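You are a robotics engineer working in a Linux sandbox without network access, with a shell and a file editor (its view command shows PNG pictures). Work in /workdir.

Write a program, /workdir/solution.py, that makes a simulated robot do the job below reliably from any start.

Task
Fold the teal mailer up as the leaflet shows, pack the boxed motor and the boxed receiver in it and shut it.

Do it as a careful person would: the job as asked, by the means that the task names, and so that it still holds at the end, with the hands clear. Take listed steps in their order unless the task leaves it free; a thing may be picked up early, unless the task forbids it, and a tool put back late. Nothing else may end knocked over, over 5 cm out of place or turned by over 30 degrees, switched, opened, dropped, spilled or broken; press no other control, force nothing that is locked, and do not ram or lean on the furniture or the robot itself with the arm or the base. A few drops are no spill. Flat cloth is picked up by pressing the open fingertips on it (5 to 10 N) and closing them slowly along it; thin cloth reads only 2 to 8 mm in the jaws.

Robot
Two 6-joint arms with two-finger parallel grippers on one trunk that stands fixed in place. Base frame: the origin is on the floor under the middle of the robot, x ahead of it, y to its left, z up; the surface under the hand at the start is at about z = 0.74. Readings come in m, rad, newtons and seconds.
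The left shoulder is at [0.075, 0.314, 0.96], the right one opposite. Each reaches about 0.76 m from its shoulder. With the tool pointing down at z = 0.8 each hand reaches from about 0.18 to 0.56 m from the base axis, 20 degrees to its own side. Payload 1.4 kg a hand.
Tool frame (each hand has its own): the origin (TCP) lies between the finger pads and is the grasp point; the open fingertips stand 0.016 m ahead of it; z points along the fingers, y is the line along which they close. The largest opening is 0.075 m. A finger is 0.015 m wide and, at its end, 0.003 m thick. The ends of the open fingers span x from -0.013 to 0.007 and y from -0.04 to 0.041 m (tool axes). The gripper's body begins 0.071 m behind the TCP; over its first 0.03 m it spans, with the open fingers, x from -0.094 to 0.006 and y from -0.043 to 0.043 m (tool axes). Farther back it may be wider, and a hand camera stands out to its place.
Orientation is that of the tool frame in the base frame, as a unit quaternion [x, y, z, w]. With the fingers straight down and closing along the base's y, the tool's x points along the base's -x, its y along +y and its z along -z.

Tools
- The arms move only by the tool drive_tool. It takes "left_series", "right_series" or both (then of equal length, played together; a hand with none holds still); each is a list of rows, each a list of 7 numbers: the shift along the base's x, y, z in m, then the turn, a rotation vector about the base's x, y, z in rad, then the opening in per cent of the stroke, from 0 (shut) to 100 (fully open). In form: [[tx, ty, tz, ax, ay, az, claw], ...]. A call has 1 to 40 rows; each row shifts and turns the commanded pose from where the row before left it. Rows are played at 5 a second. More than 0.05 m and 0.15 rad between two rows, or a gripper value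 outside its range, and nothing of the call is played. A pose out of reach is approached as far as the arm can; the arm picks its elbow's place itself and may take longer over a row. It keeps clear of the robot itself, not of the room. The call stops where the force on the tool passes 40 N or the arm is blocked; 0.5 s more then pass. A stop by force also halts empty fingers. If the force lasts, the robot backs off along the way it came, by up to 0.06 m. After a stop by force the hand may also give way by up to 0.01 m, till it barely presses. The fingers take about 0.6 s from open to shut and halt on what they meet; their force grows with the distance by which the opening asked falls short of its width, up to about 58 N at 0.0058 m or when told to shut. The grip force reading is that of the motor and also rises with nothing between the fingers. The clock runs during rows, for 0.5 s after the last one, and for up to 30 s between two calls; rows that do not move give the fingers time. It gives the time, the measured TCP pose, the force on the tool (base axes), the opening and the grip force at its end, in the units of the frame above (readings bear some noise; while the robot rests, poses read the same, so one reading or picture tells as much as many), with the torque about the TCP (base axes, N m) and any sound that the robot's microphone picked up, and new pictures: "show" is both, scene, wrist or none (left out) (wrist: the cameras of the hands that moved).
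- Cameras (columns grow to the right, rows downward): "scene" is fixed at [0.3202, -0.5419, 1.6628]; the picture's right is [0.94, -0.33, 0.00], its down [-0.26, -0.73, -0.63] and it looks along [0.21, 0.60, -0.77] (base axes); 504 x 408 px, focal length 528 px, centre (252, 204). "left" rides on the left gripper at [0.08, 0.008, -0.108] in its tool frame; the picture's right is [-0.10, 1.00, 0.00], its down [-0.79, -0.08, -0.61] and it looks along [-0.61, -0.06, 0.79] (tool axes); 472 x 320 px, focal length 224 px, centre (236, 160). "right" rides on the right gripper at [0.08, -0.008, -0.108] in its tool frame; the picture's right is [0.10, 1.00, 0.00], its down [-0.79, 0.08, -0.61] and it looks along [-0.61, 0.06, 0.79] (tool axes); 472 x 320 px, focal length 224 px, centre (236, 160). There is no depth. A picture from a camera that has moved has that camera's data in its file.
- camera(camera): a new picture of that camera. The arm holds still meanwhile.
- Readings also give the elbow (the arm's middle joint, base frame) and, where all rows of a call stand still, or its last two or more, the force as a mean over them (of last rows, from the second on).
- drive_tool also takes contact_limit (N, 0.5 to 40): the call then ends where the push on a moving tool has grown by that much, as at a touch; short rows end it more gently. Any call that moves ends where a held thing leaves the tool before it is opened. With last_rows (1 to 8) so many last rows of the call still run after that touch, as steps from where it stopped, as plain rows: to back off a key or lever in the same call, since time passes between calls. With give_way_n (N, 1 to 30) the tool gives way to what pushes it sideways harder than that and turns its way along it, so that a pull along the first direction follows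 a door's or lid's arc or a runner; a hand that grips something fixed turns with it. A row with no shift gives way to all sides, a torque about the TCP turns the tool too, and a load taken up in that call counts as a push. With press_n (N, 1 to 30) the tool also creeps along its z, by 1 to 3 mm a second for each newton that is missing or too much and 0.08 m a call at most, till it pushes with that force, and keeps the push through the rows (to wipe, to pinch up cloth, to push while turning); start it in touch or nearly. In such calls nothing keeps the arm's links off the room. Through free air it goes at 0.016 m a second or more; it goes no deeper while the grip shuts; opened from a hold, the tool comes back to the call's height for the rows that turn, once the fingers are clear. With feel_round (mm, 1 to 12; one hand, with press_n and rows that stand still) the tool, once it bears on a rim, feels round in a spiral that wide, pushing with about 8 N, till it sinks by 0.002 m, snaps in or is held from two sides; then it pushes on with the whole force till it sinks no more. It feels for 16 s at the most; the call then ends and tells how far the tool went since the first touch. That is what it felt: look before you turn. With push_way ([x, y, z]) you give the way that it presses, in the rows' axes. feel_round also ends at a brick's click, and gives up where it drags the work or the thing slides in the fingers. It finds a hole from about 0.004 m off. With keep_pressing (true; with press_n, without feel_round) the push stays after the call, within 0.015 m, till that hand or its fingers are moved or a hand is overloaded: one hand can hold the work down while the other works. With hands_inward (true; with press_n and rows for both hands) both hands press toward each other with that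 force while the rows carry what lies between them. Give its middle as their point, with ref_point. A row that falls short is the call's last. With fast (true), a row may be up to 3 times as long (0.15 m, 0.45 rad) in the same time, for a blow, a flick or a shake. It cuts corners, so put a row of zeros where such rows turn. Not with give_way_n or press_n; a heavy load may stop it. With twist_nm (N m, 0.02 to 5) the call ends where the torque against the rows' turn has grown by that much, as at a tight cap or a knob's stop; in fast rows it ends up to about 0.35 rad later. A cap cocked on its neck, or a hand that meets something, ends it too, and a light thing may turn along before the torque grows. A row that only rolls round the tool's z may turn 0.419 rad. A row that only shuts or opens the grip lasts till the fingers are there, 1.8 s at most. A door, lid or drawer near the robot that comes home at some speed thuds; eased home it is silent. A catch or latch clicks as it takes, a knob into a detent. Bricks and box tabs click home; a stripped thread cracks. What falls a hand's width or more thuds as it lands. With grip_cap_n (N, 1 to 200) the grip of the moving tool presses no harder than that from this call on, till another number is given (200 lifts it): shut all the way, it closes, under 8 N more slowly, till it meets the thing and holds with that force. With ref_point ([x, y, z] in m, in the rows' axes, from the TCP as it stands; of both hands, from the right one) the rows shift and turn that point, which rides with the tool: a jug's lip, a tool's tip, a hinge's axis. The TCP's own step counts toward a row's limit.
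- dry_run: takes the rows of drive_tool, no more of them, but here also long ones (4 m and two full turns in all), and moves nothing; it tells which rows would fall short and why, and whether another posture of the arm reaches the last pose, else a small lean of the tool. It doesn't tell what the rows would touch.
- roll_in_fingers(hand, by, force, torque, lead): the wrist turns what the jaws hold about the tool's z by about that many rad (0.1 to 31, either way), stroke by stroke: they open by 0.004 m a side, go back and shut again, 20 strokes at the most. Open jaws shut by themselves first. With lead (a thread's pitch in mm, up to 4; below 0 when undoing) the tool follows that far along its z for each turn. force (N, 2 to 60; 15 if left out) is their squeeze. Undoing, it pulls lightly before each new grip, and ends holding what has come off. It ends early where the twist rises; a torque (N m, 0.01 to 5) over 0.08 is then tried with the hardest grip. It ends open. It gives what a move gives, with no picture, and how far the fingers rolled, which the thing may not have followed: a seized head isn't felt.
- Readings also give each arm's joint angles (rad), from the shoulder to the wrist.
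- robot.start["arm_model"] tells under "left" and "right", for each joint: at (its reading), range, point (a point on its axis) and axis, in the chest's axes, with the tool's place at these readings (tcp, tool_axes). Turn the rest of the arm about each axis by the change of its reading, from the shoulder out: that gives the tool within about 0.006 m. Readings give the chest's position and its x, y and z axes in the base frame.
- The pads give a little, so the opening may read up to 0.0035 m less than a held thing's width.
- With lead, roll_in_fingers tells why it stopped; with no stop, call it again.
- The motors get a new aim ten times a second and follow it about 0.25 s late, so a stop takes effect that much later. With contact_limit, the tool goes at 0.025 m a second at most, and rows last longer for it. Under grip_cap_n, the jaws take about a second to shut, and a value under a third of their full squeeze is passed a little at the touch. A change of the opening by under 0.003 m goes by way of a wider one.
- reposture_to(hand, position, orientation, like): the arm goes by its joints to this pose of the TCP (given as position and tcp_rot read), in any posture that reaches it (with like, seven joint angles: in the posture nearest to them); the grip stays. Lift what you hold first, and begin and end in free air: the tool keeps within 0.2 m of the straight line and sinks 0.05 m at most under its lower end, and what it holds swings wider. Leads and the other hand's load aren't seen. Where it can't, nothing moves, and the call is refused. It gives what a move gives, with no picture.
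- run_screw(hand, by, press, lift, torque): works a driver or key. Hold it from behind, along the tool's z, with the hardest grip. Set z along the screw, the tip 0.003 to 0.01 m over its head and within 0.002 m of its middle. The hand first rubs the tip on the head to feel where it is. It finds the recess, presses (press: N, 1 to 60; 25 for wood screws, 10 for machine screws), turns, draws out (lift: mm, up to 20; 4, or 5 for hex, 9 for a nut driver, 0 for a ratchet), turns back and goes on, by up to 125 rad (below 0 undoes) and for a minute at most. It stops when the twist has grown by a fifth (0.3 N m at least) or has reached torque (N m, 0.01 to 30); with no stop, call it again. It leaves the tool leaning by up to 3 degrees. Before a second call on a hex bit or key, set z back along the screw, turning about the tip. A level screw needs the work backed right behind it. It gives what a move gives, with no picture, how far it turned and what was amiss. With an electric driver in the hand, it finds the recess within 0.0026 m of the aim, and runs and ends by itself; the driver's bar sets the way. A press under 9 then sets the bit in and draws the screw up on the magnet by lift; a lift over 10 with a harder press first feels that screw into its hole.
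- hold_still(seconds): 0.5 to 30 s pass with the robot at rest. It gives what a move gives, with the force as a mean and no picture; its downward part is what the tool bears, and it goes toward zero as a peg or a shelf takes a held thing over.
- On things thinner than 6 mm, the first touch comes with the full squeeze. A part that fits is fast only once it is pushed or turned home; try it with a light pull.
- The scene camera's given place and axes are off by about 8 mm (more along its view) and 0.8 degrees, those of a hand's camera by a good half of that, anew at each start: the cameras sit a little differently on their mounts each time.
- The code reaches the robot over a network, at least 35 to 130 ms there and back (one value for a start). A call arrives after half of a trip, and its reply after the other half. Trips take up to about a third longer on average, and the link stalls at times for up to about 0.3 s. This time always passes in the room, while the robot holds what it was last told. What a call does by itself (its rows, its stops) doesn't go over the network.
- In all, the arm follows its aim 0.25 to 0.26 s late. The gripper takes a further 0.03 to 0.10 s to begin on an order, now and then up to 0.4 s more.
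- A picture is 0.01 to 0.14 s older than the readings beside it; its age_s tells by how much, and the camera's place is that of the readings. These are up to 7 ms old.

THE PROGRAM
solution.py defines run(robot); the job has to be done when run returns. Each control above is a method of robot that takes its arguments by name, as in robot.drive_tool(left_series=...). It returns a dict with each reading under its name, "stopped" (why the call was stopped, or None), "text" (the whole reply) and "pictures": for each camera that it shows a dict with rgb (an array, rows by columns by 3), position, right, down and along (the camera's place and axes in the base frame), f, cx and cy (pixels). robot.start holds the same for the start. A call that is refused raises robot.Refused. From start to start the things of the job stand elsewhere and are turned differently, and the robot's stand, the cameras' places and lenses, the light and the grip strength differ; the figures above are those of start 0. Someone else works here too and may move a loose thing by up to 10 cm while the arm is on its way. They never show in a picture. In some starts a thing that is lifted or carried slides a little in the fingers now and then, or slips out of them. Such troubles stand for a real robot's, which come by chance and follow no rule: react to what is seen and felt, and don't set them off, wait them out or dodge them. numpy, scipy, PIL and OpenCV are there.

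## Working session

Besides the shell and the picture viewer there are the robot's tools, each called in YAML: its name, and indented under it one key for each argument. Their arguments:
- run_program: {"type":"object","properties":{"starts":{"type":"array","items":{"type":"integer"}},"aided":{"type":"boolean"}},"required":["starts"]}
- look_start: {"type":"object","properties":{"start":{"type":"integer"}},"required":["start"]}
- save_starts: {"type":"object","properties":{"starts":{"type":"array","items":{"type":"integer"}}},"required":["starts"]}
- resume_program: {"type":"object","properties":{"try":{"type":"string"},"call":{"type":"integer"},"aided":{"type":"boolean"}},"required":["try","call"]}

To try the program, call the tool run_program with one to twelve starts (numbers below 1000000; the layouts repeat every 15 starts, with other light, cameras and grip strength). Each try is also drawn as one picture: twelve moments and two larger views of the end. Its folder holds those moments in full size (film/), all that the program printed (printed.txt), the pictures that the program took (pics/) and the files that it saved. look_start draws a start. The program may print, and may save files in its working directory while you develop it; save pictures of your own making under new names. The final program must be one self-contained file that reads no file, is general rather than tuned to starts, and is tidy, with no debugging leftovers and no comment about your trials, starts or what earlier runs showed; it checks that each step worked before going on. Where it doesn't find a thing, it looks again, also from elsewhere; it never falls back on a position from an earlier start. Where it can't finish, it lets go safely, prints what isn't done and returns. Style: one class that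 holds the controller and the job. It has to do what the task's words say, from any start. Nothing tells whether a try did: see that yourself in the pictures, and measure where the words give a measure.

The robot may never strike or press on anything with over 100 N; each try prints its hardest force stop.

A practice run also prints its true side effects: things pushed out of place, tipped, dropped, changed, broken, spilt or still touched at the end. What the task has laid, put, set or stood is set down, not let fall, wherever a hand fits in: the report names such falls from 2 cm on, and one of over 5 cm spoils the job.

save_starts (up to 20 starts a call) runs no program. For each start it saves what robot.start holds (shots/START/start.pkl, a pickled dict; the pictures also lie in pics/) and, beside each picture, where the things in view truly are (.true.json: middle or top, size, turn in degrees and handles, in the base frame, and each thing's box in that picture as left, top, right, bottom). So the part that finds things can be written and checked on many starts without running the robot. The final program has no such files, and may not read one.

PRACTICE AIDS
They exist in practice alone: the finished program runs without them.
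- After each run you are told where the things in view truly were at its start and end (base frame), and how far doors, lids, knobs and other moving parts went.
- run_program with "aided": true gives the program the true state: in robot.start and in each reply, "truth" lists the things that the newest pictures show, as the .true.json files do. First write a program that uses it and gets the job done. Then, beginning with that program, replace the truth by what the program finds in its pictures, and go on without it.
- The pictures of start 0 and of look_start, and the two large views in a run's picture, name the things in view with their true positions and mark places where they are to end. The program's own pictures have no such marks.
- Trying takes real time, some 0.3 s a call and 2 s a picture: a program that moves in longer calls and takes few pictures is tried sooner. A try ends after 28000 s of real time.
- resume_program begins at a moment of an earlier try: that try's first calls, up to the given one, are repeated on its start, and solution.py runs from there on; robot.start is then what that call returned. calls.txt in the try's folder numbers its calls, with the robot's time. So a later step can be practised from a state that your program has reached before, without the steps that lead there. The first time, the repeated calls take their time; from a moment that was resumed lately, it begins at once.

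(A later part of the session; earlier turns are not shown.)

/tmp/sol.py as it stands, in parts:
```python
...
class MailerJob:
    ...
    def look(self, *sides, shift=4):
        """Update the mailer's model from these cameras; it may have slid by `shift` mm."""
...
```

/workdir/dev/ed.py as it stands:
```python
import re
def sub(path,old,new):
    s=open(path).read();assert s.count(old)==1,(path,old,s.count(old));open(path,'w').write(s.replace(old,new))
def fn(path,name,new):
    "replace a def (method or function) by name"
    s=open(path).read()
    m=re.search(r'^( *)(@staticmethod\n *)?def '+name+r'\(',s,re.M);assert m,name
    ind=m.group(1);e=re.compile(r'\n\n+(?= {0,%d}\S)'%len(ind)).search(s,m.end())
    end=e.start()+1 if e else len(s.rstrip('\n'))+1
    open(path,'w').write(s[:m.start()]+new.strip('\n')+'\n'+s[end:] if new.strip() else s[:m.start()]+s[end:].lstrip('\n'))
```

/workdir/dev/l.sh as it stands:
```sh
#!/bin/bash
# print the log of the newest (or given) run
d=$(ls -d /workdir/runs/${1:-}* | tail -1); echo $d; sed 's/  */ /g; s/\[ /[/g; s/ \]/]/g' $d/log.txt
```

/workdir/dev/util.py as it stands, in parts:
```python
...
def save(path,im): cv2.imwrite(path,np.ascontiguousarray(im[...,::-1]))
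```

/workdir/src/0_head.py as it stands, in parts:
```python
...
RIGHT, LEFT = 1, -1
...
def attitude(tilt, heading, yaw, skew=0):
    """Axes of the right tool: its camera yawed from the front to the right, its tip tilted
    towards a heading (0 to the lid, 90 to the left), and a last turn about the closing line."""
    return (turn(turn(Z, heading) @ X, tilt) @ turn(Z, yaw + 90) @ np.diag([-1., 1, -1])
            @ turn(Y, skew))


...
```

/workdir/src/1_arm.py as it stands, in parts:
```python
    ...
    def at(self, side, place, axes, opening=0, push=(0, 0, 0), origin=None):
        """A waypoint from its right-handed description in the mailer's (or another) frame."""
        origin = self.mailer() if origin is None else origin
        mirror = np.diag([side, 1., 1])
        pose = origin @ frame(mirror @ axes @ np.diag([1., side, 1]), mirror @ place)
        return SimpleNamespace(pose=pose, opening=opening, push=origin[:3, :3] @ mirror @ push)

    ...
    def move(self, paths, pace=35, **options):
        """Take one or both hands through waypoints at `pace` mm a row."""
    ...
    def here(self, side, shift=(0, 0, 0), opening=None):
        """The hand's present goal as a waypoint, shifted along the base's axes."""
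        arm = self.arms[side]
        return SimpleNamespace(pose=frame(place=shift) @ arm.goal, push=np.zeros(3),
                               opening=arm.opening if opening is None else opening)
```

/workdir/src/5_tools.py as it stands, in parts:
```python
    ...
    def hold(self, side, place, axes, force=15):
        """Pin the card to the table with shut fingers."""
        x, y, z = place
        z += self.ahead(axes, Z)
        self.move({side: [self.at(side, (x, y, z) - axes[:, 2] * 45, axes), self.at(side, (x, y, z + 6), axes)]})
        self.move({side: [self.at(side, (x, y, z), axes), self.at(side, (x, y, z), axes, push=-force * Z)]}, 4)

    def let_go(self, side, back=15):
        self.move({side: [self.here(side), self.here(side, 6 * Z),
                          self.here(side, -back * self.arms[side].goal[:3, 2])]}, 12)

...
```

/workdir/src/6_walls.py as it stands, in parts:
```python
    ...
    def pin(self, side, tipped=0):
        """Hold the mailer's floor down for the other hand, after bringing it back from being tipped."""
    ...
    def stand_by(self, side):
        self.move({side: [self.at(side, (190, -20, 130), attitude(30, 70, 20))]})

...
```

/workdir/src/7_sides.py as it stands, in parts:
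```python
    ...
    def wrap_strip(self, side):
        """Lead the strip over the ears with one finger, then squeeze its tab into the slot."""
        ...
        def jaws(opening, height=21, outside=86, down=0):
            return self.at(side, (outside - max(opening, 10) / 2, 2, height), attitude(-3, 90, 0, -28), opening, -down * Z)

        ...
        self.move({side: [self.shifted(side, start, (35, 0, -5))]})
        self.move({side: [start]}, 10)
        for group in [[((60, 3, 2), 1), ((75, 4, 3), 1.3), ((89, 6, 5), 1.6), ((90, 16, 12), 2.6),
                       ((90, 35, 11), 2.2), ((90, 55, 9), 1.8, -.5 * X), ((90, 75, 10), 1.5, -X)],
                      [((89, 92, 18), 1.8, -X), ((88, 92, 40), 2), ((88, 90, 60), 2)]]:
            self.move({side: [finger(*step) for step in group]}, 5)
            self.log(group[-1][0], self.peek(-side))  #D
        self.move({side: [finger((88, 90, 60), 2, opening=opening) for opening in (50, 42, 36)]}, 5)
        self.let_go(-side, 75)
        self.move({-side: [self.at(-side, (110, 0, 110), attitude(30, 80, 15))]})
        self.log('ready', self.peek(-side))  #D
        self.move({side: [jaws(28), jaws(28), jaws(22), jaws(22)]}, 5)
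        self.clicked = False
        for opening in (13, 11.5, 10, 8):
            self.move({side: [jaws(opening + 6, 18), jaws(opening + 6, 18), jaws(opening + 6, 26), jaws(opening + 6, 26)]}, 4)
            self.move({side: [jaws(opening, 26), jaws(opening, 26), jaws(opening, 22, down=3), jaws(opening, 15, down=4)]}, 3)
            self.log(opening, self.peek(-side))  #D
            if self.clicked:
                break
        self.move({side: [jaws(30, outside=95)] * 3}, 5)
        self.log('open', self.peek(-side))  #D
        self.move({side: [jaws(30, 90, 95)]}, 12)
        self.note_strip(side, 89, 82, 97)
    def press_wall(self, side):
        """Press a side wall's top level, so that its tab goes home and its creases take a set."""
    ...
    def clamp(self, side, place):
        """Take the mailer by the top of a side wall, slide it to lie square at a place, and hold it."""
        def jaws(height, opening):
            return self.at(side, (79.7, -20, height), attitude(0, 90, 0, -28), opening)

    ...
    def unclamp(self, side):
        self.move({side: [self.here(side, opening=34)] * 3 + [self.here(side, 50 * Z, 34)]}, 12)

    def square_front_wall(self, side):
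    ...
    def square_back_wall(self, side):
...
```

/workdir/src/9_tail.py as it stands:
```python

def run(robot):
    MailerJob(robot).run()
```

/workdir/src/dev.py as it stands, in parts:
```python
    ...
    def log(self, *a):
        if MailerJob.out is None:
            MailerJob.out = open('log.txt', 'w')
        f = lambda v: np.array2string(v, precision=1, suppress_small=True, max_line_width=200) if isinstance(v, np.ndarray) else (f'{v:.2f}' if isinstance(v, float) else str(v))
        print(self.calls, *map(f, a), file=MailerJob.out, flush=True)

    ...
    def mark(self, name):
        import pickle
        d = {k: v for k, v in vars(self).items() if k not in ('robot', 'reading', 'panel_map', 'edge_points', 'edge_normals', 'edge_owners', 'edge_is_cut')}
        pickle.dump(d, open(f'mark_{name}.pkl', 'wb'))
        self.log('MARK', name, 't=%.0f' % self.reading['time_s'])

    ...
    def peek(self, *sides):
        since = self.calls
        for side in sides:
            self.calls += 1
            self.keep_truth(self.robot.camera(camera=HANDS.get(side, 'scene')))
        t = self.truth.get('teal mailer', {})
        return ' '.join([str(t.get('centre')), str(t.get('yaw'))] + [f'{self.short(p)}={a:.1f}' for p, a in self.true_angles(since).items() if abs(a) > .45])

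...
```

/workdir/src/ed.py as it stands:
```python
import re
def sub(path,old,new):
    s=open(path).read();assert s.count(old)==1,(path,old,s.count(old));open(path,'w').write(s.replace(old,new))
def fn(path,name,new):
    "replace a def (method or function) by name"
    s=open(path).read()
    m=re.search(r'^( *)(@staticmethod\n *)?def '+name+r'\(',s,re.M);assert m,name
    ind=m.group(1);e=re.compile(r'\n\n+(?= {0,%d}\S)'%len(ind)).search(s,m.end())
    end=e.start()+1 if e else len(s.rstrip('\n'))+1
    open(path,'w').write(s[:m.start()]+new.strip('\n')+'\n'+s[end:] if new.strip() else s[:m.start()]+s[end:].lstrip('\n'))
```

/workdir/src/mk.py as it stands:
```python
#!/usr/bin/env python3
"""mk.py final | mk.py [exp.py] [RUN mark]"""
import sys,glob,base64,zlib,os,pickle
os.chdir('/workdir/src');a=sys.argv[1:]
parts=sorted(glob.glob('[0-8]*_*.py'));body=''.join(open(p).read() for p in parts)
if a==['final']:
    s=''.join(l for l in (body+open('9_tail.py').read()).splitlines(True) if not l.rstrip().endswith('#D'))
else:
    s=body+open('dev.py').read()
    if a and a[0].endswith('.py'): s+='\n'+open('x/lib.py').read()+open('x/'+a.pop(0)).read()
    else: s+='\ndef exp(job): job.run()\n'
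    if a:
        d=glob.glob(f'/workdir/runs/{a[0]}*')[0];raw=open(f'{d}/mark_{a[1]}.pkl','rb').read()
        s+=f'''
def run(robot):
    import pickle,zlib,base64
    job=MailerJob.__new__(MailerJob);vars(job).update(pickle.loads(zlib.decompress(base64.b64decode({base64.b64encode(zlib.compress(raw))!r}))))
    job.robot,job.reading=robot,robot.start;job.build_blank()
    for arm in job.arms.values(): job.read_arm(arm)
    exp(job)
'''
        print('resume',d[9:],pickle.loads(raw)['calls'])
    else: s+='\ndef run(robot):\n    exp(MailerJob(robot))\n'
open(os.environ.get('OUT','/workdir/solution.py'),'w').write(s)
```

View /workdir/runs/078_start11/film.png

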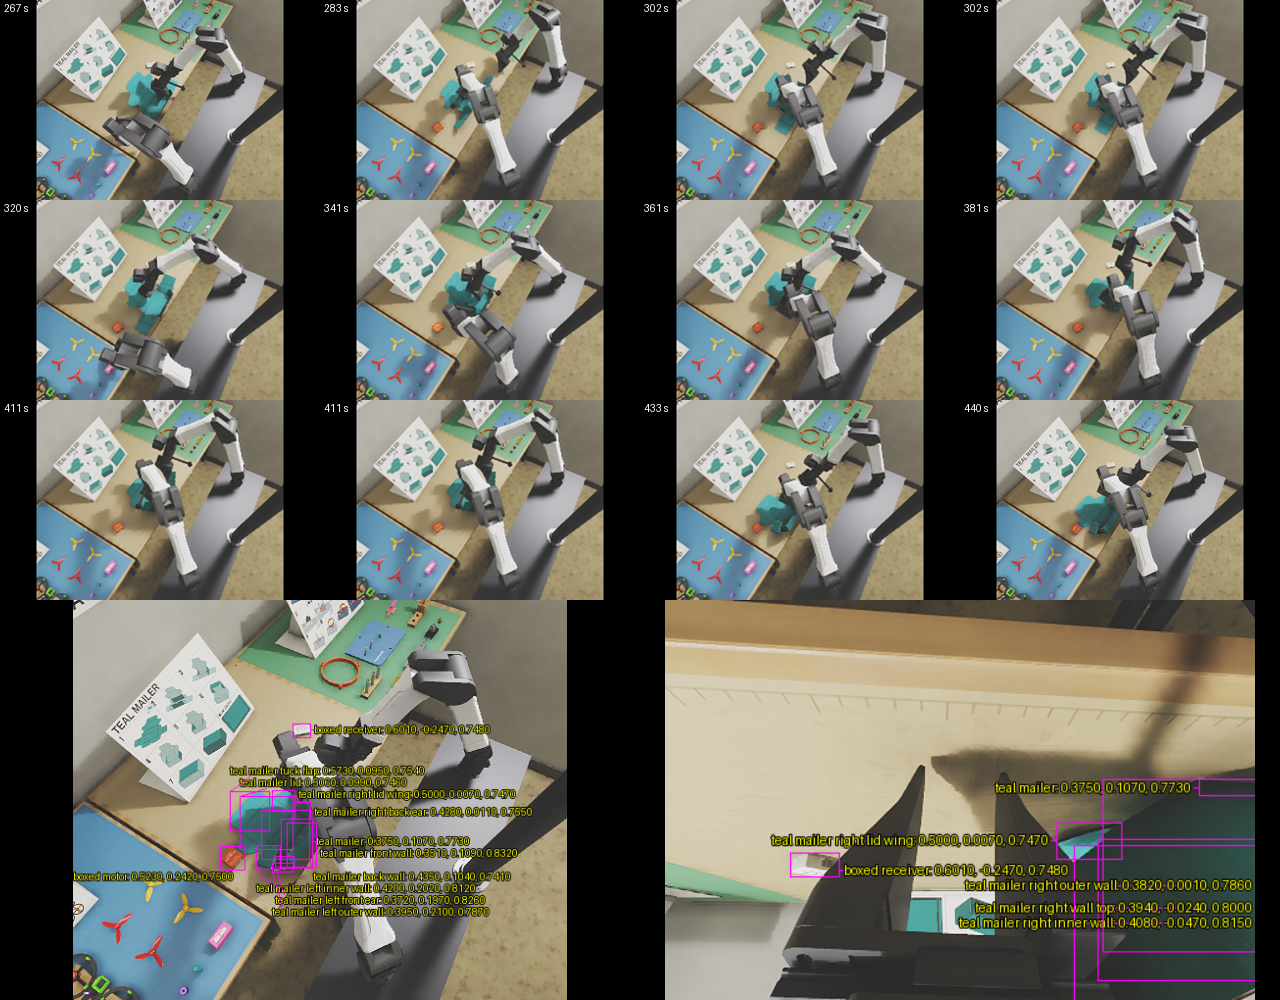

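```bash
cd /workdir; ls runs/078*/ runs/078*/pics | head -60; cat runs/078*/printed.txt | head; cat dev/v.py
```

```text
runs/078_start11/:
calls.txt
film
film.png
log.txt
pics
printed.txt
solution.py

runs/078_start11/pics:
264_right.json
264_right.png
269_left.json
269_left.png
271_left.json
271_left.png
Traceback (most recent call last):
  File "solution.py", line 1352, in run
    exp(job)
    ~~~^^^^^
  File "solution.py", line 1344, in exp
    j.wrap_strip(RIGHT);j.look(RIGHT,LEFT,shift=8);j.press_wall(RIGHT);j.stand_by(RIGHT);j.look(RIGHT,LEFT);j.mark('sides');j.verbose=True
#!/usr/bin/env python3
# v.py RUN scale cols glob[:crop]...  (looks in the run folder and its pics)
import sys,glob
from PIL import Image,ImageDraw
d=sorted(glob.glob('/workdir/runs/'+sys.argv[1]+'*'))[0];sc=float(sys.argv[2]);c=int(sys.argv[3]);ims=[]
for n in sys.argv[4:]:
    n,*crop=n.split(':')
    for f in sorted(glob.glob(f'{d}/{n}*.jpg')) or sorted(glob.glob(f'{d}/pics/{n}*.png')) or sorted(glob.glob(f'{d}/{n}*.png')):
        im=Image.open(f).convert('RGB');k=2 if f.endswith('jpg') else 1
        if crop: im=im.crop([int(v)*k for v in crop[0].split(',')])
        s=sc*472/im.width;im=im.resize((int(im.width*s),int(im.height*s)),Image.LANCZOS)
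        ImageDraw.Draw(im).text((3,3),f.split('/')[-1][:-4],fill=(255,0,255));ims.append(im)
W=max(i.width for i in ims);rows=[ims[i:i+c] for i in range(0,len(ims),c)]
M=Image.new('RGB',(W*c,sum(max(i.height for i in r) for r in rows)));y=0
for r in rows:
    for k,i in enumerate(r): M.paste(i,(k*W,y))
    y+=max(i.height for i in r)
M.save('/workdir/pics/a.png')
```

```bash
cd /workdir; python3 dev/v.py 078 1.0 3 264 269 271; ls runs/078*/film runs/077*/pics | tail -32 | tr '\n' ' '
```

```text
241_right.json 241_right.png 244_right.json 244_right.png 247_right.json 247_right.png 249_right.json 249_right.png 251_right.json 251_right.png 252_left.json 252_left.png 255_right.json 255_right.png 259_right.json 259_right.png 263_right.json 263_right.png  runs/078_start11/film: 00_267s.png 01_283s.png 02_302s.png 03_302s.png 04_320s.png 05_341s.png 06_361s.png 07_381s.png 08_411s.png 09_411s.png 10_433s.png 11_440s.png 
```

View /workdir/pics/a.png

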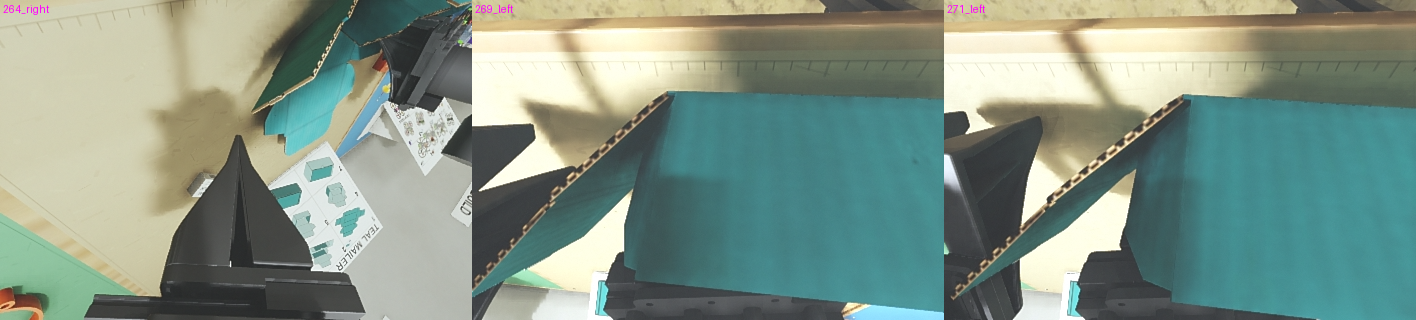

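```bash
cd /workdir; python3 - <<'E'
from PIL import Image
import glob
fs=sorted(glob.glob('runs/078*/film/*.png'))[4:10]
ims=[Image.open(f) for f in fs];print(ims[0].size)
W,H=ims[0].size
M=Image.new('RGB',(1350,900))
for i,im in enumerate(ims): M.paste(im.crop((int(W*.2),int(H*.25),int(W*.2+H*.5),int(H*.75))).resize((450,450),Image.LANCZOS),(i%3*450,i//3*450))
M.save('pics/a.png')
E
sed -n '178,222p' runs/078*/calls.txt | tr '\n' ';'; echo; sed -n '178,222p' runs/077*/calls.txt | tr '\n' ';'
```

```text
(640, 400)
178 345.0 s drive_tool;179 345.1 s camera;180 345.2 s camera;181 345.7 s camera;182 347.3 s drive_tool;183 349.2 s drive_tool;184 357.3 s drive_tool;185 357.4 s camera;186 361.4 s drive_tool;187 361.4 s camera;188 362.6 s drive_tool;189 366.3 s drive_tool;190 368.1 s drive_tool;191 368.1 s camera;192 370.9 s drive_tool;193 373.1 s drive_tool;194 375.7 s drive_tool;195 376.9 s drive_tool;196 377.1 s camera;197 378.9 s drive_tool;198 380.9 s drive_tool;199 380.9 s camera;200 382.8 s drive_tool;201 385.1 s drive_tool;202 385.2 s camera;203 387.0 s drive_tool;204 389.2 s drive_tool;205 389.3 s camera;206 390.7 s drive_tool;207 390.8 s camera;208 393.0 s drive_tool;209 393.1 s camera;210 393.2 s camera;211 398.1 s drive_tool;212 400.1 s drive_tool;213 400.2 s camera;214 410.8 s hold_still;215 413.0 s drive_tool;216 413.0 s camera;217 415.1 s drive_tool;218 418.9 s drive_tool;219 421.5 s drive_tool;220 421.6 s camera;221 423.3 s drive_tool;222 425.1 s drive_tool;
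178 345.2 s drive_tool;179 345.3 s camera;180 345.4 s camera;181 345.9 s camera;182 347.5 s drive_tool;183 349.3 s drive_tool;184 357.4 s drive_tool;185 357.5 s camera;186 361.5 s drive_tool;187 361.6 s camera;188 362.8 s drive_tool;189 366.4 s drive_tool;190 368.2 s drive_tool;191 368.3 s camera;192 371.1 s drive_tool;193 372.1 s drive_tool;194 374.7 s drive_tool;195 376.7 s drive_tool;196 376.9 s camera;197 378.7 s drive_tool;198 380.7 s drive_tool;199 380.8 s camera;200 382.6 s drive_tool;201 384.6 s drive_tool;202 384.6 s camera;203 386.5 s drive_tool;204 388.7 s drive_tool;205 388.7 s camera;206 390.1 s drive_tool;207 390.2 s camera;208 392.4 s drive_tool;209 392.5 s camera;210 392.6 s camera;211 397.6 s drive_tool;212 399.6 s drive_tool;213 399.6 s camera;214 410.2 s hold_still;215 412.4 s drive_tool;216 412.5 s camera;217 414.5 s drive_tool;218 418.3 s drive_tool;219 420.9 s drive_tool;220 421.1 s camera;221 422.9 s drive_tool;222 424.0 s drive_tool;
```

View /workdir/pics/a.png

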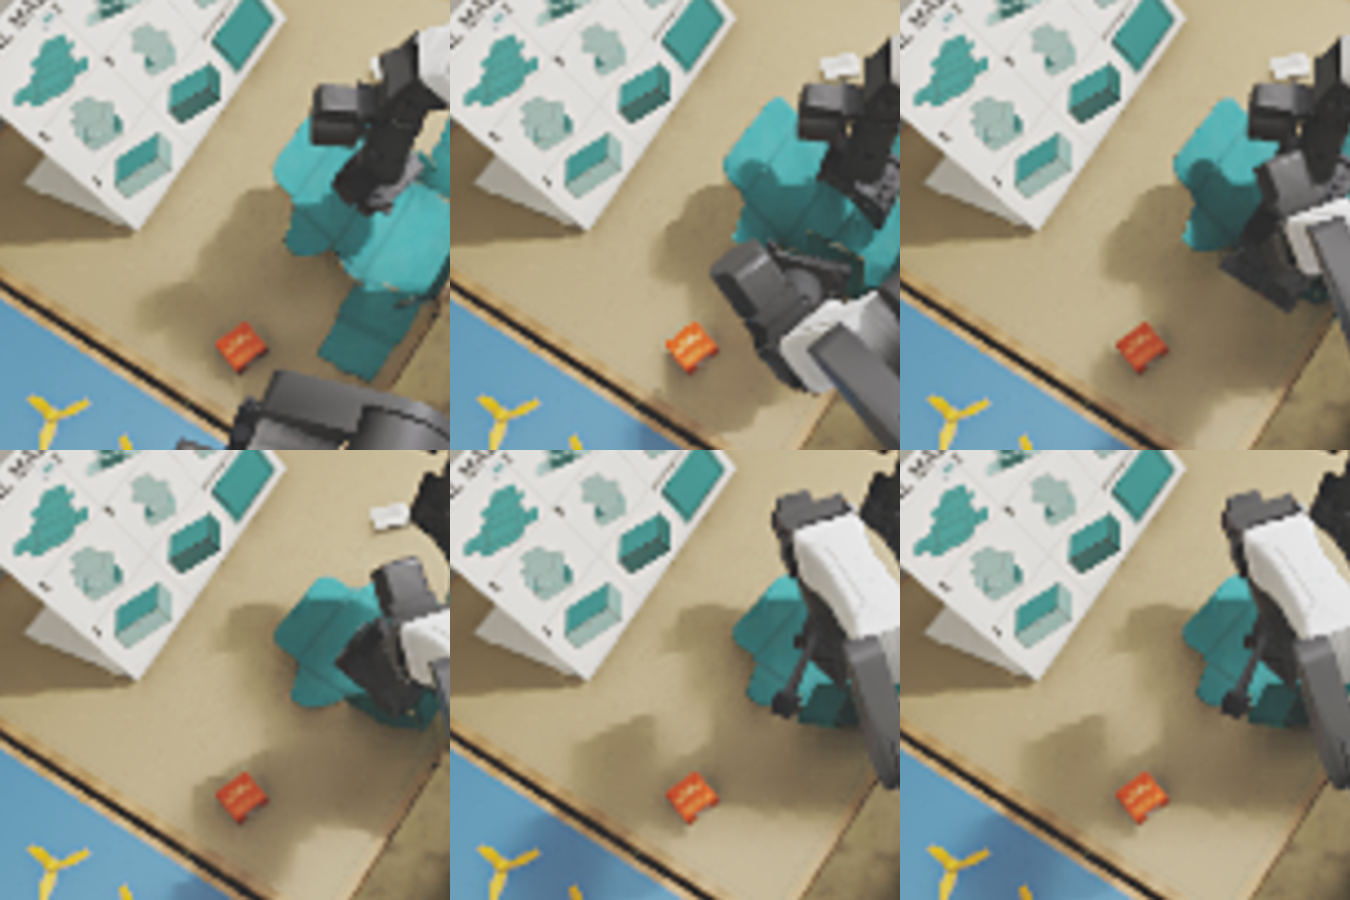

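```bash
cd /workdir/src; cat > /tmp/e.py <<'E'
import sys;sys.path.insert(0,'/workdir/src')
from ed import *
sub('7_sides.py',"[jaws(28), jaws(28), jaws(22), jaws(22)]","[jaws(28), jaws(28), jaws(22), jaws(22), jaws(16), jaws(16)]")
sub('7_sides.py',"[jaws(opening + 6, 18), jaws(opening + 6, 18), jaws(opening + 6, 26), jaws(opening + 6, 26)]","[self.here(side, opening=opening + 7)] * 3 + [jaws(opening + 7, 26)] * 2")
sub('7_sides.py',"self.let_go(-side, 75)","self.move({-side: [self.here(-side), self.here(-side, 6 * Z), self.at(-side, (45, 0, 85), attitude(22, 70, 5))]}, 12)")
E
python3 /tmp/e.py
cat > x/a.py <<'E'
def exp(j):
    j.verbose=False
    j.look(RIGHT,LEFT)
    j.wrap_strip(LEFT);j.look(RIGHT,LEFT,shift=8);j.press_wall(LEFT);j.move({RIGHT:[j.at(RIGHT,(260,0,110),attitude(40,90,0,-15))]});j.pin(LEFT);j.look(RIGHT);j.mark('left')
    j.wrap_strip(RIGHT);j.look(RIGHT,LEFT,shift=8);j.press_wall(RIGHT);j.stand_by(RIGHT);j.look(RIGHT,LEFT);j.mark('sides');j.verbose=True
    j.clamp(LEFT,(378,0));j.square_front_wall(RIGHT);j.log(j.peek(RIGHT));j.square_back_wall(RIGHT);j.unclamp(LEFT);j.log(j.peek(RIGHT,LEFT,0));j.look(RIGHT,LEFT);j.mark('square')
E
./mk.py a.py 077 lifted; python3 ../dev/sim.py
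```

```text
resume runs/077_start11 181
187 ['run:1354', 'exp:1345', 'wrap_strip:1073'] AIMGAP 20@6/16
212 ['run:1354', 'exp:1346', 'wrap_strip:1073'] GAP 12@6/16 AIMGAP 10@6/16
234 ['run:1354', 'exp:1347', 'square_front_wall:1125'] AIMGAP 17@2/11
ok t=158
```

resume_program:
  try: "runs/077_start11"
  call: 181
  aided: true

```text
start 11: the program ran to its end; ended at 537 s after 95 calls; force stops 0; side effects: none; picture: runs/079_start11/film.png
truly, at the start (base frame, m): teal mailer middle [0.485, -0.05, 0.741], turned -88.0 degrees; boxed motor middle [0.521, 0.229, 0.75], turned -107.0 degrees; teal mailer inside top [0.489, -0.05, 0.743], turned -88.0 degrees; boxed receiver middle [0.601, -0.247, 0.748], turned -136.0 degrees; stubby aerial middle [0.418, 0.51, 0.761], turned -90.0 degrees; pink drone battery middle [0.42, 0.42, 0.753], turned -93.0 degrees; red thumb nut middle [0.416, -0.503, 0.747], turned -90.0 degrees; red thumb nut middle [0.416, -0.555, 0.747], turned -90.0 degrees; purple thumb nut middle [0.418, 0.563, 0.748], turned -90.0 degrees; guard post middle [0.49, -0.515, 0.784], turned -90.0 degrees; guard post middle [0.49, -0.56, 0.784], turned -90.0 degrees; brass spacer block middle [0.416, -0.635, 0.746], turned -87.0 degrees; guard post middle [0.49, -0.605, 0.784], turned -90.0 degrees; yellow push-on propeller middle [0.548, 0.408, 0.748], turned -39.0 degrees; red push-on propeller middle [0.548, 0.533, 0.748], turned -70.0 degrees; top plate middle [0.418, 0.725, 0.746], turned -88.0 degrees
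truly, at the end (base frame, m): teal mailer middle [0.375, -0.017, 0.741], turned -94.0 degrees; boxed motor middle [0.521, 0.23, 0.75], turned -107.0 degrees; teal mailer inside top [0.379, -0.018, 0.743], turned -94.0 degrees; boxed receiver middle [0.601, -0.247, 0.748], turned -136.0 degrees; teal mailer left wall top middle [0.381, 0.063, 0.799], turned to 89.0 degrees (shut 90.0, open 0.0); teal mailer left front ear middle [0.342, 0.066, 0.774], turned to 88.7 degrees (shut 90.0, open 0.0); teal mailer left inner wall middle [0.381, 0.059, 0.771], turned to 90.3 degrees (shut 90.0, open 0.0); teal mailer left outer wall middle [0.381, 0.066, 0.77], turned to 88.8 degrees (shut 90.0, open 0.0); teal mailer right lid wing middle [0.458, -0.116, 0.825], turned to 0.0 degrees (shut 90.0, open 0.0); teal mailer left back ear middle [0.43, 0.059, 0.774], turned to 88.4 degrees (shut 90.0, open 0.0); teal mailer front wall middle [0.318, -0.013, 0.767], turned to 63.7 degrees (shut 90.0, open 0.0); teal mailer left lid wing middle [0.471, 0.068, 0.825], turned to 0.0 degrees (shut 90.0, open 0.0); teal mailer tuck flap middle [0.473, -0.024, 0.892], turned to 0.2 degrees (shut 90.0, open 0.0); teal mailer lid middle [0.464, -0.024, 0.825], turned to 36.2 degrees (shut 90.0, open 0.0); teal mailer back wall middle [0.439, -0.022, 0.762], turned to 46.4 degrees (shut 90.0, open 0.0); teal mailer right back ear middle [0.418, -0.101, 0.774], turned to 88.5 degrees (shut 90.0, open 0.0)
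truly, parts that move: teal mailer left inner wall turns from 90 (shut) to 0 (open) degrees: -0 at the start, -0 to 102.7 on the way, 90.3 at the end; teal mailer left wall top turns from 90 (shut) to 0 (open) degrees: -0 at the start, -0 to 91.7 on the way, 89 at the end; teal mailer left back ear turns from 90 (shut) to 0 (open) degrees: 54.7 at the start, 54.5 to 91.4 on the way, 88.4 at the end; teal mailer front wall turns from 90 (shut) to 0 (open) degrees: 74.7 at the start, 62.5 to 74.7 on the way, 63.7 at the end; teal mailer right front ear turns from 90 (shut) to 0 (open) degrees: 50.2 at the start, 50.2 to 106.8 on the way, 88.7 at the end; teal mailer left outer wall turns from 90 (shut) to 0 (open) degrees: 0.1 at the start, 0.1 to 91.4 on the way, 88.8 at the end; teal mailer left lid wing turns from 90 (shut) to 0 (open) degrees: 0.1 at the start, 0 to 0.1 on the way, 0 at the end; teal mailer right back ear turns from 90 (shut) to 0 (open) degrees: 54 at the start, 53.7 to 100.4 on the way, 88.5 at the end
```

```bash
cd /workdir; dev/l.sh | cut -c1-250
```

```text
/workdir/runs/079_start11
183 LOOK [1, -1] 0.71/249 [408.7 -3.9] -86.2 d [-2.2 1.6] front=64(63) back=43(43) lid=7(7) Rfe=53(53) Rbe=53(54) Ro=36(36) Ri=3~3 Lfe=56(56) Lbe=55(55) Lo=38(38)
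187 (90, 75, 10) [0.41, -0.018, 0.741] -88.0 front=62.5 back=43.0 Rfe=52.9 Rbe=53.9 Ro=35.8 Rt=1.2 Lfe=92.2 Lbe=91.4 Lo=91.4 Lt=69.5 Li=12.5
189 (88, 90, 60) [0.41, -0.018, 0.741] -88.0 front=62.5 back=43.0 Rfe=52.9 Rbe=53.9 Ro=35.8 Rt=1.1 Lfe=87.1 Lbe=86.2 Lo=86.0 Lt=90.0 Li=55.3
193 ready [0.409, -0.007, 0.741] -89.0 front=62.6 back=43.0 Rfe=52.6 Rbe=53.8 Ro=35.4 Rt=1.1 Ri=1.2 Lfe=87.3 Lbe=86.3 Lo=86.2 Lt=89.9 Li=56.2
194 l [73.2 4.2 22.] e [-4.8 2.2 1.] F [0.8 -0.4 0.7] w18 stopped in row 10 (left hand): the held thing left the tool; the commanded pose is now the measured one
197 l [85.3 -7. 6.3] e [5.8 -9. -8.7] F [0.2 -0.3 -1.1] w13 heard: click
198 13 [0.408, -0.015, 0.741] -91.0 front=62.8 back=42.9 Rfe=51.7 Rbe=53.7 Ro=34.4 Rt=0.9 Ri=1.0 Lfe=88.8 Lbe=88.5 Lo=89.0 Lt=82.6 Li=96.7
200 open [0.408, -0.016, 0.741] -91.0 front=62.8 back=42.9 Rfe=51.6 Rbe=53.7 Ro=34.3 Rt=0.9 Ri=1.0 Lfe=88.7 Lbe=88.4 Lo=88.8 Lt=82.6 Li=96.6
203 LOOK [1, -1] 0.93/309 [408.4 -0.9] -88.2 d [-0.4 3.] front=63(63) back=42 lid=7 Rfe=52(52) Rbe=54(54) Ro=34(34) Lfe=89(89) Lbe=88(88) Lo=89(89) Lt=83~4(83) Li=97~4(97)
206 pressed [0.408, -0.016, 0.741] -91.0 front=62.8 Rfe=51.6 Rbe=53.7 Ro=34.3 Rt=0.9 Ri=1.0 Lfe=88.7 Lbe=88.4 Lo=88.8 Lt=89.9 Li=89.4
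209 free [0.408, -0.016, 0.741] -91.0 Rfe=51.6 Rbe=53.7 Ro=34.3 Rt=0.9 Ri=1.0 Lfe=88.6 Lbe=88.4 Lo=88.8 Lt=90.3 Li=89.0
213 LOOK [1] 0.86/125 [408.1 0.8] -87.8 d [-0.3 1.7] front=63(63) back=43(43) lid=7(7) Rfe=52(52) Rbe=54(54) Ro=34(34) Lfe=89(89) Lbe=88(88) Lo=89~8(89) Lt=90~4(90) Li=89~4(89)
213 MARK left t=409
217 (90, 75, 10) [0.408, -0.016, 0.741] -90.0 front=62.8 back=42.9 Rfe=106.7 Rbe=100.4 Ro=97.8 Rt=72.8 Ri=12.0 Lfe=88.6 Lbe=88.4 Lo=88.8 Lt=90.3 Li=89.0
219 (88, 90, 60) [0.408, -0.016, 0.741] -90.0 front=62.8 back=42.9 Rfe=88.6 Rbe=88.2 Ro=88.6 Rt=105.4 Ri=47.1 Lfe=88.6 Lbe=88.4 Lo=88.8 Lt=90.3 Li=89.0
223 ready [0.407, -0.024, 0.741] -90.0 front=62.8 back=42.9 Rfe=88.3 Rbe=87.8 Ro=88.0 Rt=104.0 Ri=45.7 Lfe=88.6 Lbe=88.4 Lo=88.8 Lt=90.3 Li=89.0
227 13 [0.409, -0.011, 0.741] -89.0 front=62.8 back=42.8 Rfe=89.0 Rbe=88.8 Ro=89.2 Rt=70.5 Ri=107.2 Lfe=88.6 Lbe=88.4 Lo=88.8 Lt=90.3 Li=89.0
230 11.50 [0.41, -0.011, 0.741] -89.0 front=62.8 back=42.8 Rfe=89.0 Rbe=88.8 Ro=89.3 Rt=71.0 Ri=107.4 Lfe=88.6 Lbe=88.4 Lo=88.8 Lt=90.3 Li=89.0
232 r [78.6 2.1 9.7] e [-2.4 0.1 -5.3] F [0.5 -1.1 -0.7] w10 heard: click
233 10 [0.41, -0.01, 0.741] -89.0 front=62.8 back=42.8 Rfe=89.4 Rbe=89.4 Ro=90.0 Rt=81.8 Ri=98.7 Lfe=88.6 Lbe=88.4 Lo=88.8 Lt=90.3 Li=89.0
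235 open [0.41, -0.01, 0.741] -89.0 front=62.8 back=42.8 Rfe=88.7 Rbe=88.4 Ro=88.8 Rt=81.9 Ri=97.3 Lfe=88.6 Lbe=88.4 Lo=88.8 Lt=90.3 Li=89.0
238 LOOK [1, -1] 0.88/291 [411.1 1.5] -86.9 d [3. 0.6] front=62(63) back=43 lid=7 Rfe=89(89) Rbe=88(88) Ro=90(89) Rt=82~4(82) Ri=97~4(97) Lfe=89(89) Lbe=89(88) Lo=90(89) Lt=90~4(90) Li=89~4(89)
241 pressed [0.41, -0.01, 0.741] -89.0 front=62.8 Rfe=88.8 Rbe=88.5 Ro=88.9 Rt=90.5 Ri=88.8 Lfe=88.6 Lbe=88.4 Lo=88.8 Lt=90.3 Li=89.0
244 free [0.41, -0.01, 0.741] -89.0 front=62.8 Rfe=88.7 Rbe=88.4 Ro=88.8 Rt=90.7 Ri=88.6 Lfe=88.6 Lbe=88.4 Lo=88.8 Lt=90.3 Li=89.0
247 LOOK [1, -1] 0.87/345 [410.1 3.5] -87.0 d [-1. 2.] front=63(63) back=43(43) lid=7 Rfe=89(89) Rbe=88 Ro=92(89) Rt=91~4(91) Ri=89~4(89) Lfe=89(89) Lbe=89(88) Lo=88(89) Lt=90~4(90) Li=89~4(89)
247 MARK sides t=474
248 l [79.1 -20.6 45.7] e [-0.6 -0.6 -0.3] F [0.1 0. -0.1] w34
249 l [79.3 -21.2 45.] e [-0.4 -1.2 -1.] F [0.2 -0.2 0.3] w9
250 l [78.9 -18.7 46.4] e [-0.8 1.3 0.4] F [0.1 -0.4 -0.2] w9
251 LOOK [1] 0.83/169 [380.9 0.3] -89.4 d [2.9 0.3] front=63(63) back=43(43) lid=7 Rfe=89 Rbe=88(88) Ro=89(89) Rt=91~4(91) Ri=89~4 Lfe=89(89) Lbe=88(89) Lo=89(89) Lt=90~4(90) Li=90~4(90)
252 r [52.7 -80.9 26.2] e [0.7 -1. -6.2] F [3.9 -4.7 9.8] w0
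253 r [53.8 -49.6 36.5] e [1.8 -2.9 -8.7] F [4.6 -2.5 11.] w0 GAP 33
254 front [0.402, -0.015, 0.75] -88.0 front=63.2 back=42.8 Rfe=88.7 Rbe=88.4 Ro=88.8 Rt=90.7 Ri=88.6 Lfe=88.8 Lbe=88.6 Lo=89.0 Lt=90.2 Li=90.4
256 r [67.8 -76.8 96.1] e [0.8 -0.1 -5.2] F [3.7 -4.4 8.1] w0
257 [0.386, -0.014, 0.745] -91.0 front=63.7 back=42.8 Rfe=88.7 Ro=88.8 Rt=90.7 Ri=88.6 Lfe=88.8 Lbe=88.6 Lo=89.0 Lt=90.1 Li=90.4
258 r [84.7 161.9 102.5] e [0.7 -0.5 -4.9] F [-0.2 0.4 0.3] w0
259 r [54.8 167.7 91.9] e [0.8 -0.7 -5.5] F [-0. 0.1 0.5] w0
260 r [54.9 80.4 133.2] e [6.5 -0. -17.5] F [-1.1 -1.5 1.5] w0
262 poked [0.38, -0.017, 0.749] -94.0 front=63.7 lid=40.1 Rbe=88.5 Rt=90.7 Lfe=90.5 Lbe=90.4 Lo=90.7 Lt=90.2 Li=90.3
263 r [44.5 28.1 148.1] e [2.2 8.2 -4.5] F [0.2 -3.3 -0.] w0
265 poked [0.377, -0.017, 0.745] -95.0 front=63.7 lid=65.6 Rbe=88.5 Rt=90.7 Lfe=89.0 Lbe=88.8 Lo=89.3 Lt=89.9 Li=90.7
267 r [52.8 139.8 119.] e [0.2 0.7 -5.7] F [0.1 0.2 0.8] w0
268 r [112.9 139.2 152.1] e [0.3 0.1 -7.6] F [0.6 -0.6 1.] w0
270 left [0.376, -0.017, 0.745] -94.0 front=63.7 back=46.4 lid=37.0 Rbe=88.5 Ri=88.6 Lfe=89.0 Lbe=88.8 Lo=89.2 Lt=89.8
271 l [78.8 -24. 95.4] e [-0.8 -1.9 -0.6] F [0.2 0.1 -0.4] w34
274 [0.375, -0.017, 0.741] -94.0 front=63.7 back=46.4 lid=36.2 Rbe=88.5 Rt=90.7 Lfe=88.7 Lbe=88.4 Lo=88.8 Lt=89.0 Li=90.3
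276 LOOK [1, -1] 0.86/278 [378.2 -2.7] -91.6 d [-2.7 -3.] front=63(64) back=47(46) lid=37(36) Rfe=89 Rbe=88(88) Ro=90 Rt=91~4 Ri=89~4 Lfe=89(89) Lbe=88(88) Lo=89(89) Lt=89~4(89) Li=90~4(90)
276 MARK square t=537
```

```bash
cd /workdir/src
cat > x/a.py <<'E'
def exp(j):
    j.look(RIGHT,LEFT,shift=8)
    j.pin(LEFT);j.square_front_wall(RIGHT);j.log(j.peek(RIGHT));j.let_go(LEFT,80);j.stand_by(RIGHT);j.look(RIGHT,LEFT)
    j.hold(LEFT,(80,-25,60),attitude(35,80,25,0),14)
    j.square_back_wall(RIGHT);j.let_go(LEFT,60);j.log(j.peek(RIGHT,LEFT,0));j.look(RIGHT,LEFT);j.mark('square')
E
./mk.py a.py 079 sides; python3 ../dev/sim.py
```

```text
resume runs/079_start11 247
ok t=45
```

resume_program:
  try: "runs/079_start11"
  call: 247
  aided: true

```text
start 11: the program crashed; ended at 543 s after 35 calls; force stops 0; side effects: none; picture: runs/080_start11/film.png
truly, at the start (base frame, m): teal mailer middle [0.485, -0.05, 0.741], turned -88.0 degrees; boxed motor middle [0.521, 0.229, 0.75], turned -107.0 degrees; teal mailer inside top [0.489, -0.05, 0.743], turned -88.0 degrees; boxed receiver middle [0.601, -0.247, 0.748], turned -136.0 degrees; stubby aerial middle [0.418, 0.51, 0.761], turned -90.0 degrees; pink drone battery middle [0.42, 0.42, 0.753], turned -93.0 degrees; red thumb nut middle [0.416, -0.503, 0.747], turned -90.0 degrees; red thumb nut middle [0.416, -0.555, 0.747], turned -90.0 degrees; purple thumb nut middle [0.418, 0.563, 0.748], turned -90.0 degrees; guard post middle [0.49, -0.515, 0.784], turned -90.0 degrees; guard post middle [0.49, -0.56, 0.784], turned -90.0 degrees; brass spacer block middle [0.416, -0.635, 0.746], turned -87.0 degrees; guard post middle [0.49, -0.605, 0.784], turned -90.0 degrees; yellow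 push-on propeller middle [0.548, 0.408, 0.748], turned -39.0 degrees; red push-on propeller middle [0.548, 0.533, 0.748], turned -70.0 degrees; top plate middle [0.418, 0.725, 0.746], turned -88.0 degrees
truly, at the end (base frame, m): teal mailer middle [0.261, 0.032, 0.101], turned 2.0 degrees; boxed motor middle [0.521, 0.23, 0.75], turned -107.0 degrees; boxed receiver middle [0.601, -0.247, 0.748], turned -136.0 degrees; pink drone battery middle [0.42, 0.42, 0.753], turned -93.0 degrees; leaflet middle [0.87, -0.03, 0.873], turned -83.0 degrees; yellow push-on propeller middle [0.548, 0.408, 0.748], turned -39.0 degrees; guard post middle [0.49, -0.515, 0.784], turned -90.0 degrees; stubby aerial middle [0.418, 0.51, 0.761], turned -90.0 degrees; red thumb nut middle [0.416, -0.503, 0.747], turned -90.0 degrees; yellow push-on propeller middle [0.674, 0.412, 0.748], turned -8.0 degrees; guard post middle [0.49, -0.56, 0.784], turned -90.0 degrees
truly, parts that move: teal mailer front wall turns from 90 (shut) to 0 (open) degrees: 63 at the start, 62.5 to 75.7 on the way, 75.4 at the end; teal mailer back wall turns from 90 (shut) to 0 (open) degrees: 43.2 at the start, 42.8 to 43.2 on the way, 42.8 at the end; teal mailer right front ear turns from 90 (shut) to 0 (open) degrees: 53.3 at the start, 51.4 to 92.8 on the way, 89.1 at the end; teal mailer left inner wall turns from 90 (shut) to 0 (open) degrees: 1.4 at the start, 1.4 to 109.8 on the way, 89.1 at the end; teal mailer right outer wall turns from 90 (shut) to 0 (open) degrees: 35.9 at the start, 34.2 to 91.7 on the way, 89.3 at the end; teal mailer right back ear turns from 90 (shut) to 0 (open) degrees: 53.9 at the start, 53.6 to 91.7 on the way, 88.8 at the end; teal mailer left wall top turns from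 90 (shut) to 0 (open) degrees: 1.4 at the start, 1.4 to 90.7 on the way, 90.2 at the end; teal mailer right wall top turns from 90 (shut) to 0 (open) degrees: 1.2 at the start, 0.9 to 93.2 on the way, 90.2 at the end
Traceback (most recent call last):
  File "solution.py", line 1353, in run
    exp(job)
    ~~~^^^^^
  File "solution.py", line 1346, in exp
    j.square_back_wall(RIGHT);j.let_go(LEFT,60);j.log(j.peek(RIGHT,LEFT,0));j.look(RIGHT,LEFT);j.mark('square')
                                                                            ~~~~~~^^^^^^^^^^^^
  File "solution.py", line 636, in look
    assert fit.share > .4  #D
           ^^^^^^^^^^^^^^
AssertionError
```

```bash
cd /workdir; dev/l.sh | cut -c1-250
```

```text
/workdir/runs/080_start11
249 LOOK [1, -1] 0.87/339 [399.5 0.1] -86.5 d [-10.5 -3.4] front=63(63) back=43 lid=7(7) Rfe=89(89) Rbe=88 Ro=90(89) Rt=91~4(91) Ri=89~4(89) Lfe=89(89) Lbe=89(88) Lo=89(89) Lt=91~4(91) Li=89~4(89)
254 front [0.401, -0.012, 0.741] -88.0 front=75.4 back=42.8 Rfe=89.1 Rbe=88.8 Ro=89.2 Rt=90.3 Ri=89.0 Lfe=89.1 Lbe=88.8 Lo=89.2 Lt=90.2 Li=89.1
257 [0.401, -0.012, 0.741] -88.0 front=75.6 back=42.8 Rfe=89.1 Rbe=88.8 Ro=89.3 Rt=90.3 Ri=89.0 Lfe=89.1 Lbe=88.8 Lo=89.3 Lt=90.2 Li=89.1
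261 LOOK [1, -1] 0.78/292 [401. 1.8] -85.5 d [1.4 1.7] front=76(76) back=43(43) lid=7(7) Rfe=89(89) Rbe=88 Ro=90 Rt=90~4(90) Ri=89~4(89) Lfe=89(89) Lbe=89(89) Lo=89(89) Lt=90~4(90) Li=89~4(89)
268 poked [0.341, 0.005, 0.742] -89.0 front=75.5 back=42.8 lid=7.5 Rbe=88.8 Lfe=89.1 Lbe=88.8 Lo=89.3 Lt=90.2 Li=89.1
271 poked [0.307, 0.03, 0.733] -107.0 front=75.5 back=42.8 lid=7.7 Rbe=88.8 Ri=89.0 Lfe=89.1 Lbe=88.8 Lw=-1.3 Lo=89.3 Lt=90.2 Li=89.1
276 left [0.307, 0.03, 0.733] -107.0 front=75.4 back=42.8 lid=7.7 Ro=89.3 Rt=90.2 Ri=89.1 Lfe=89.1 Lbe=88.8 Lw=-1.3 Lo=89.3 Lt=90.2 Li=89.1
277 l [119.1 -34. 113.6] e [5.2 -3. 1.3] F [-2.2 0.5 -1.8] w0 heard: thud
280 [0.261, 0.032, 0.101] 2.0
282 LOOK [1, -1] 0.01/239 [400.6 0.6] -86.0 d [-0.4 -1.3] front=76 back=76~3 lid=6~4 Rfe=89 Rbe=88 Ro=90 Rt=90~4 Ri=89~4 Lfe=89 Lbe=89 Lo=89 Lt=90~4 Li=89~4
```

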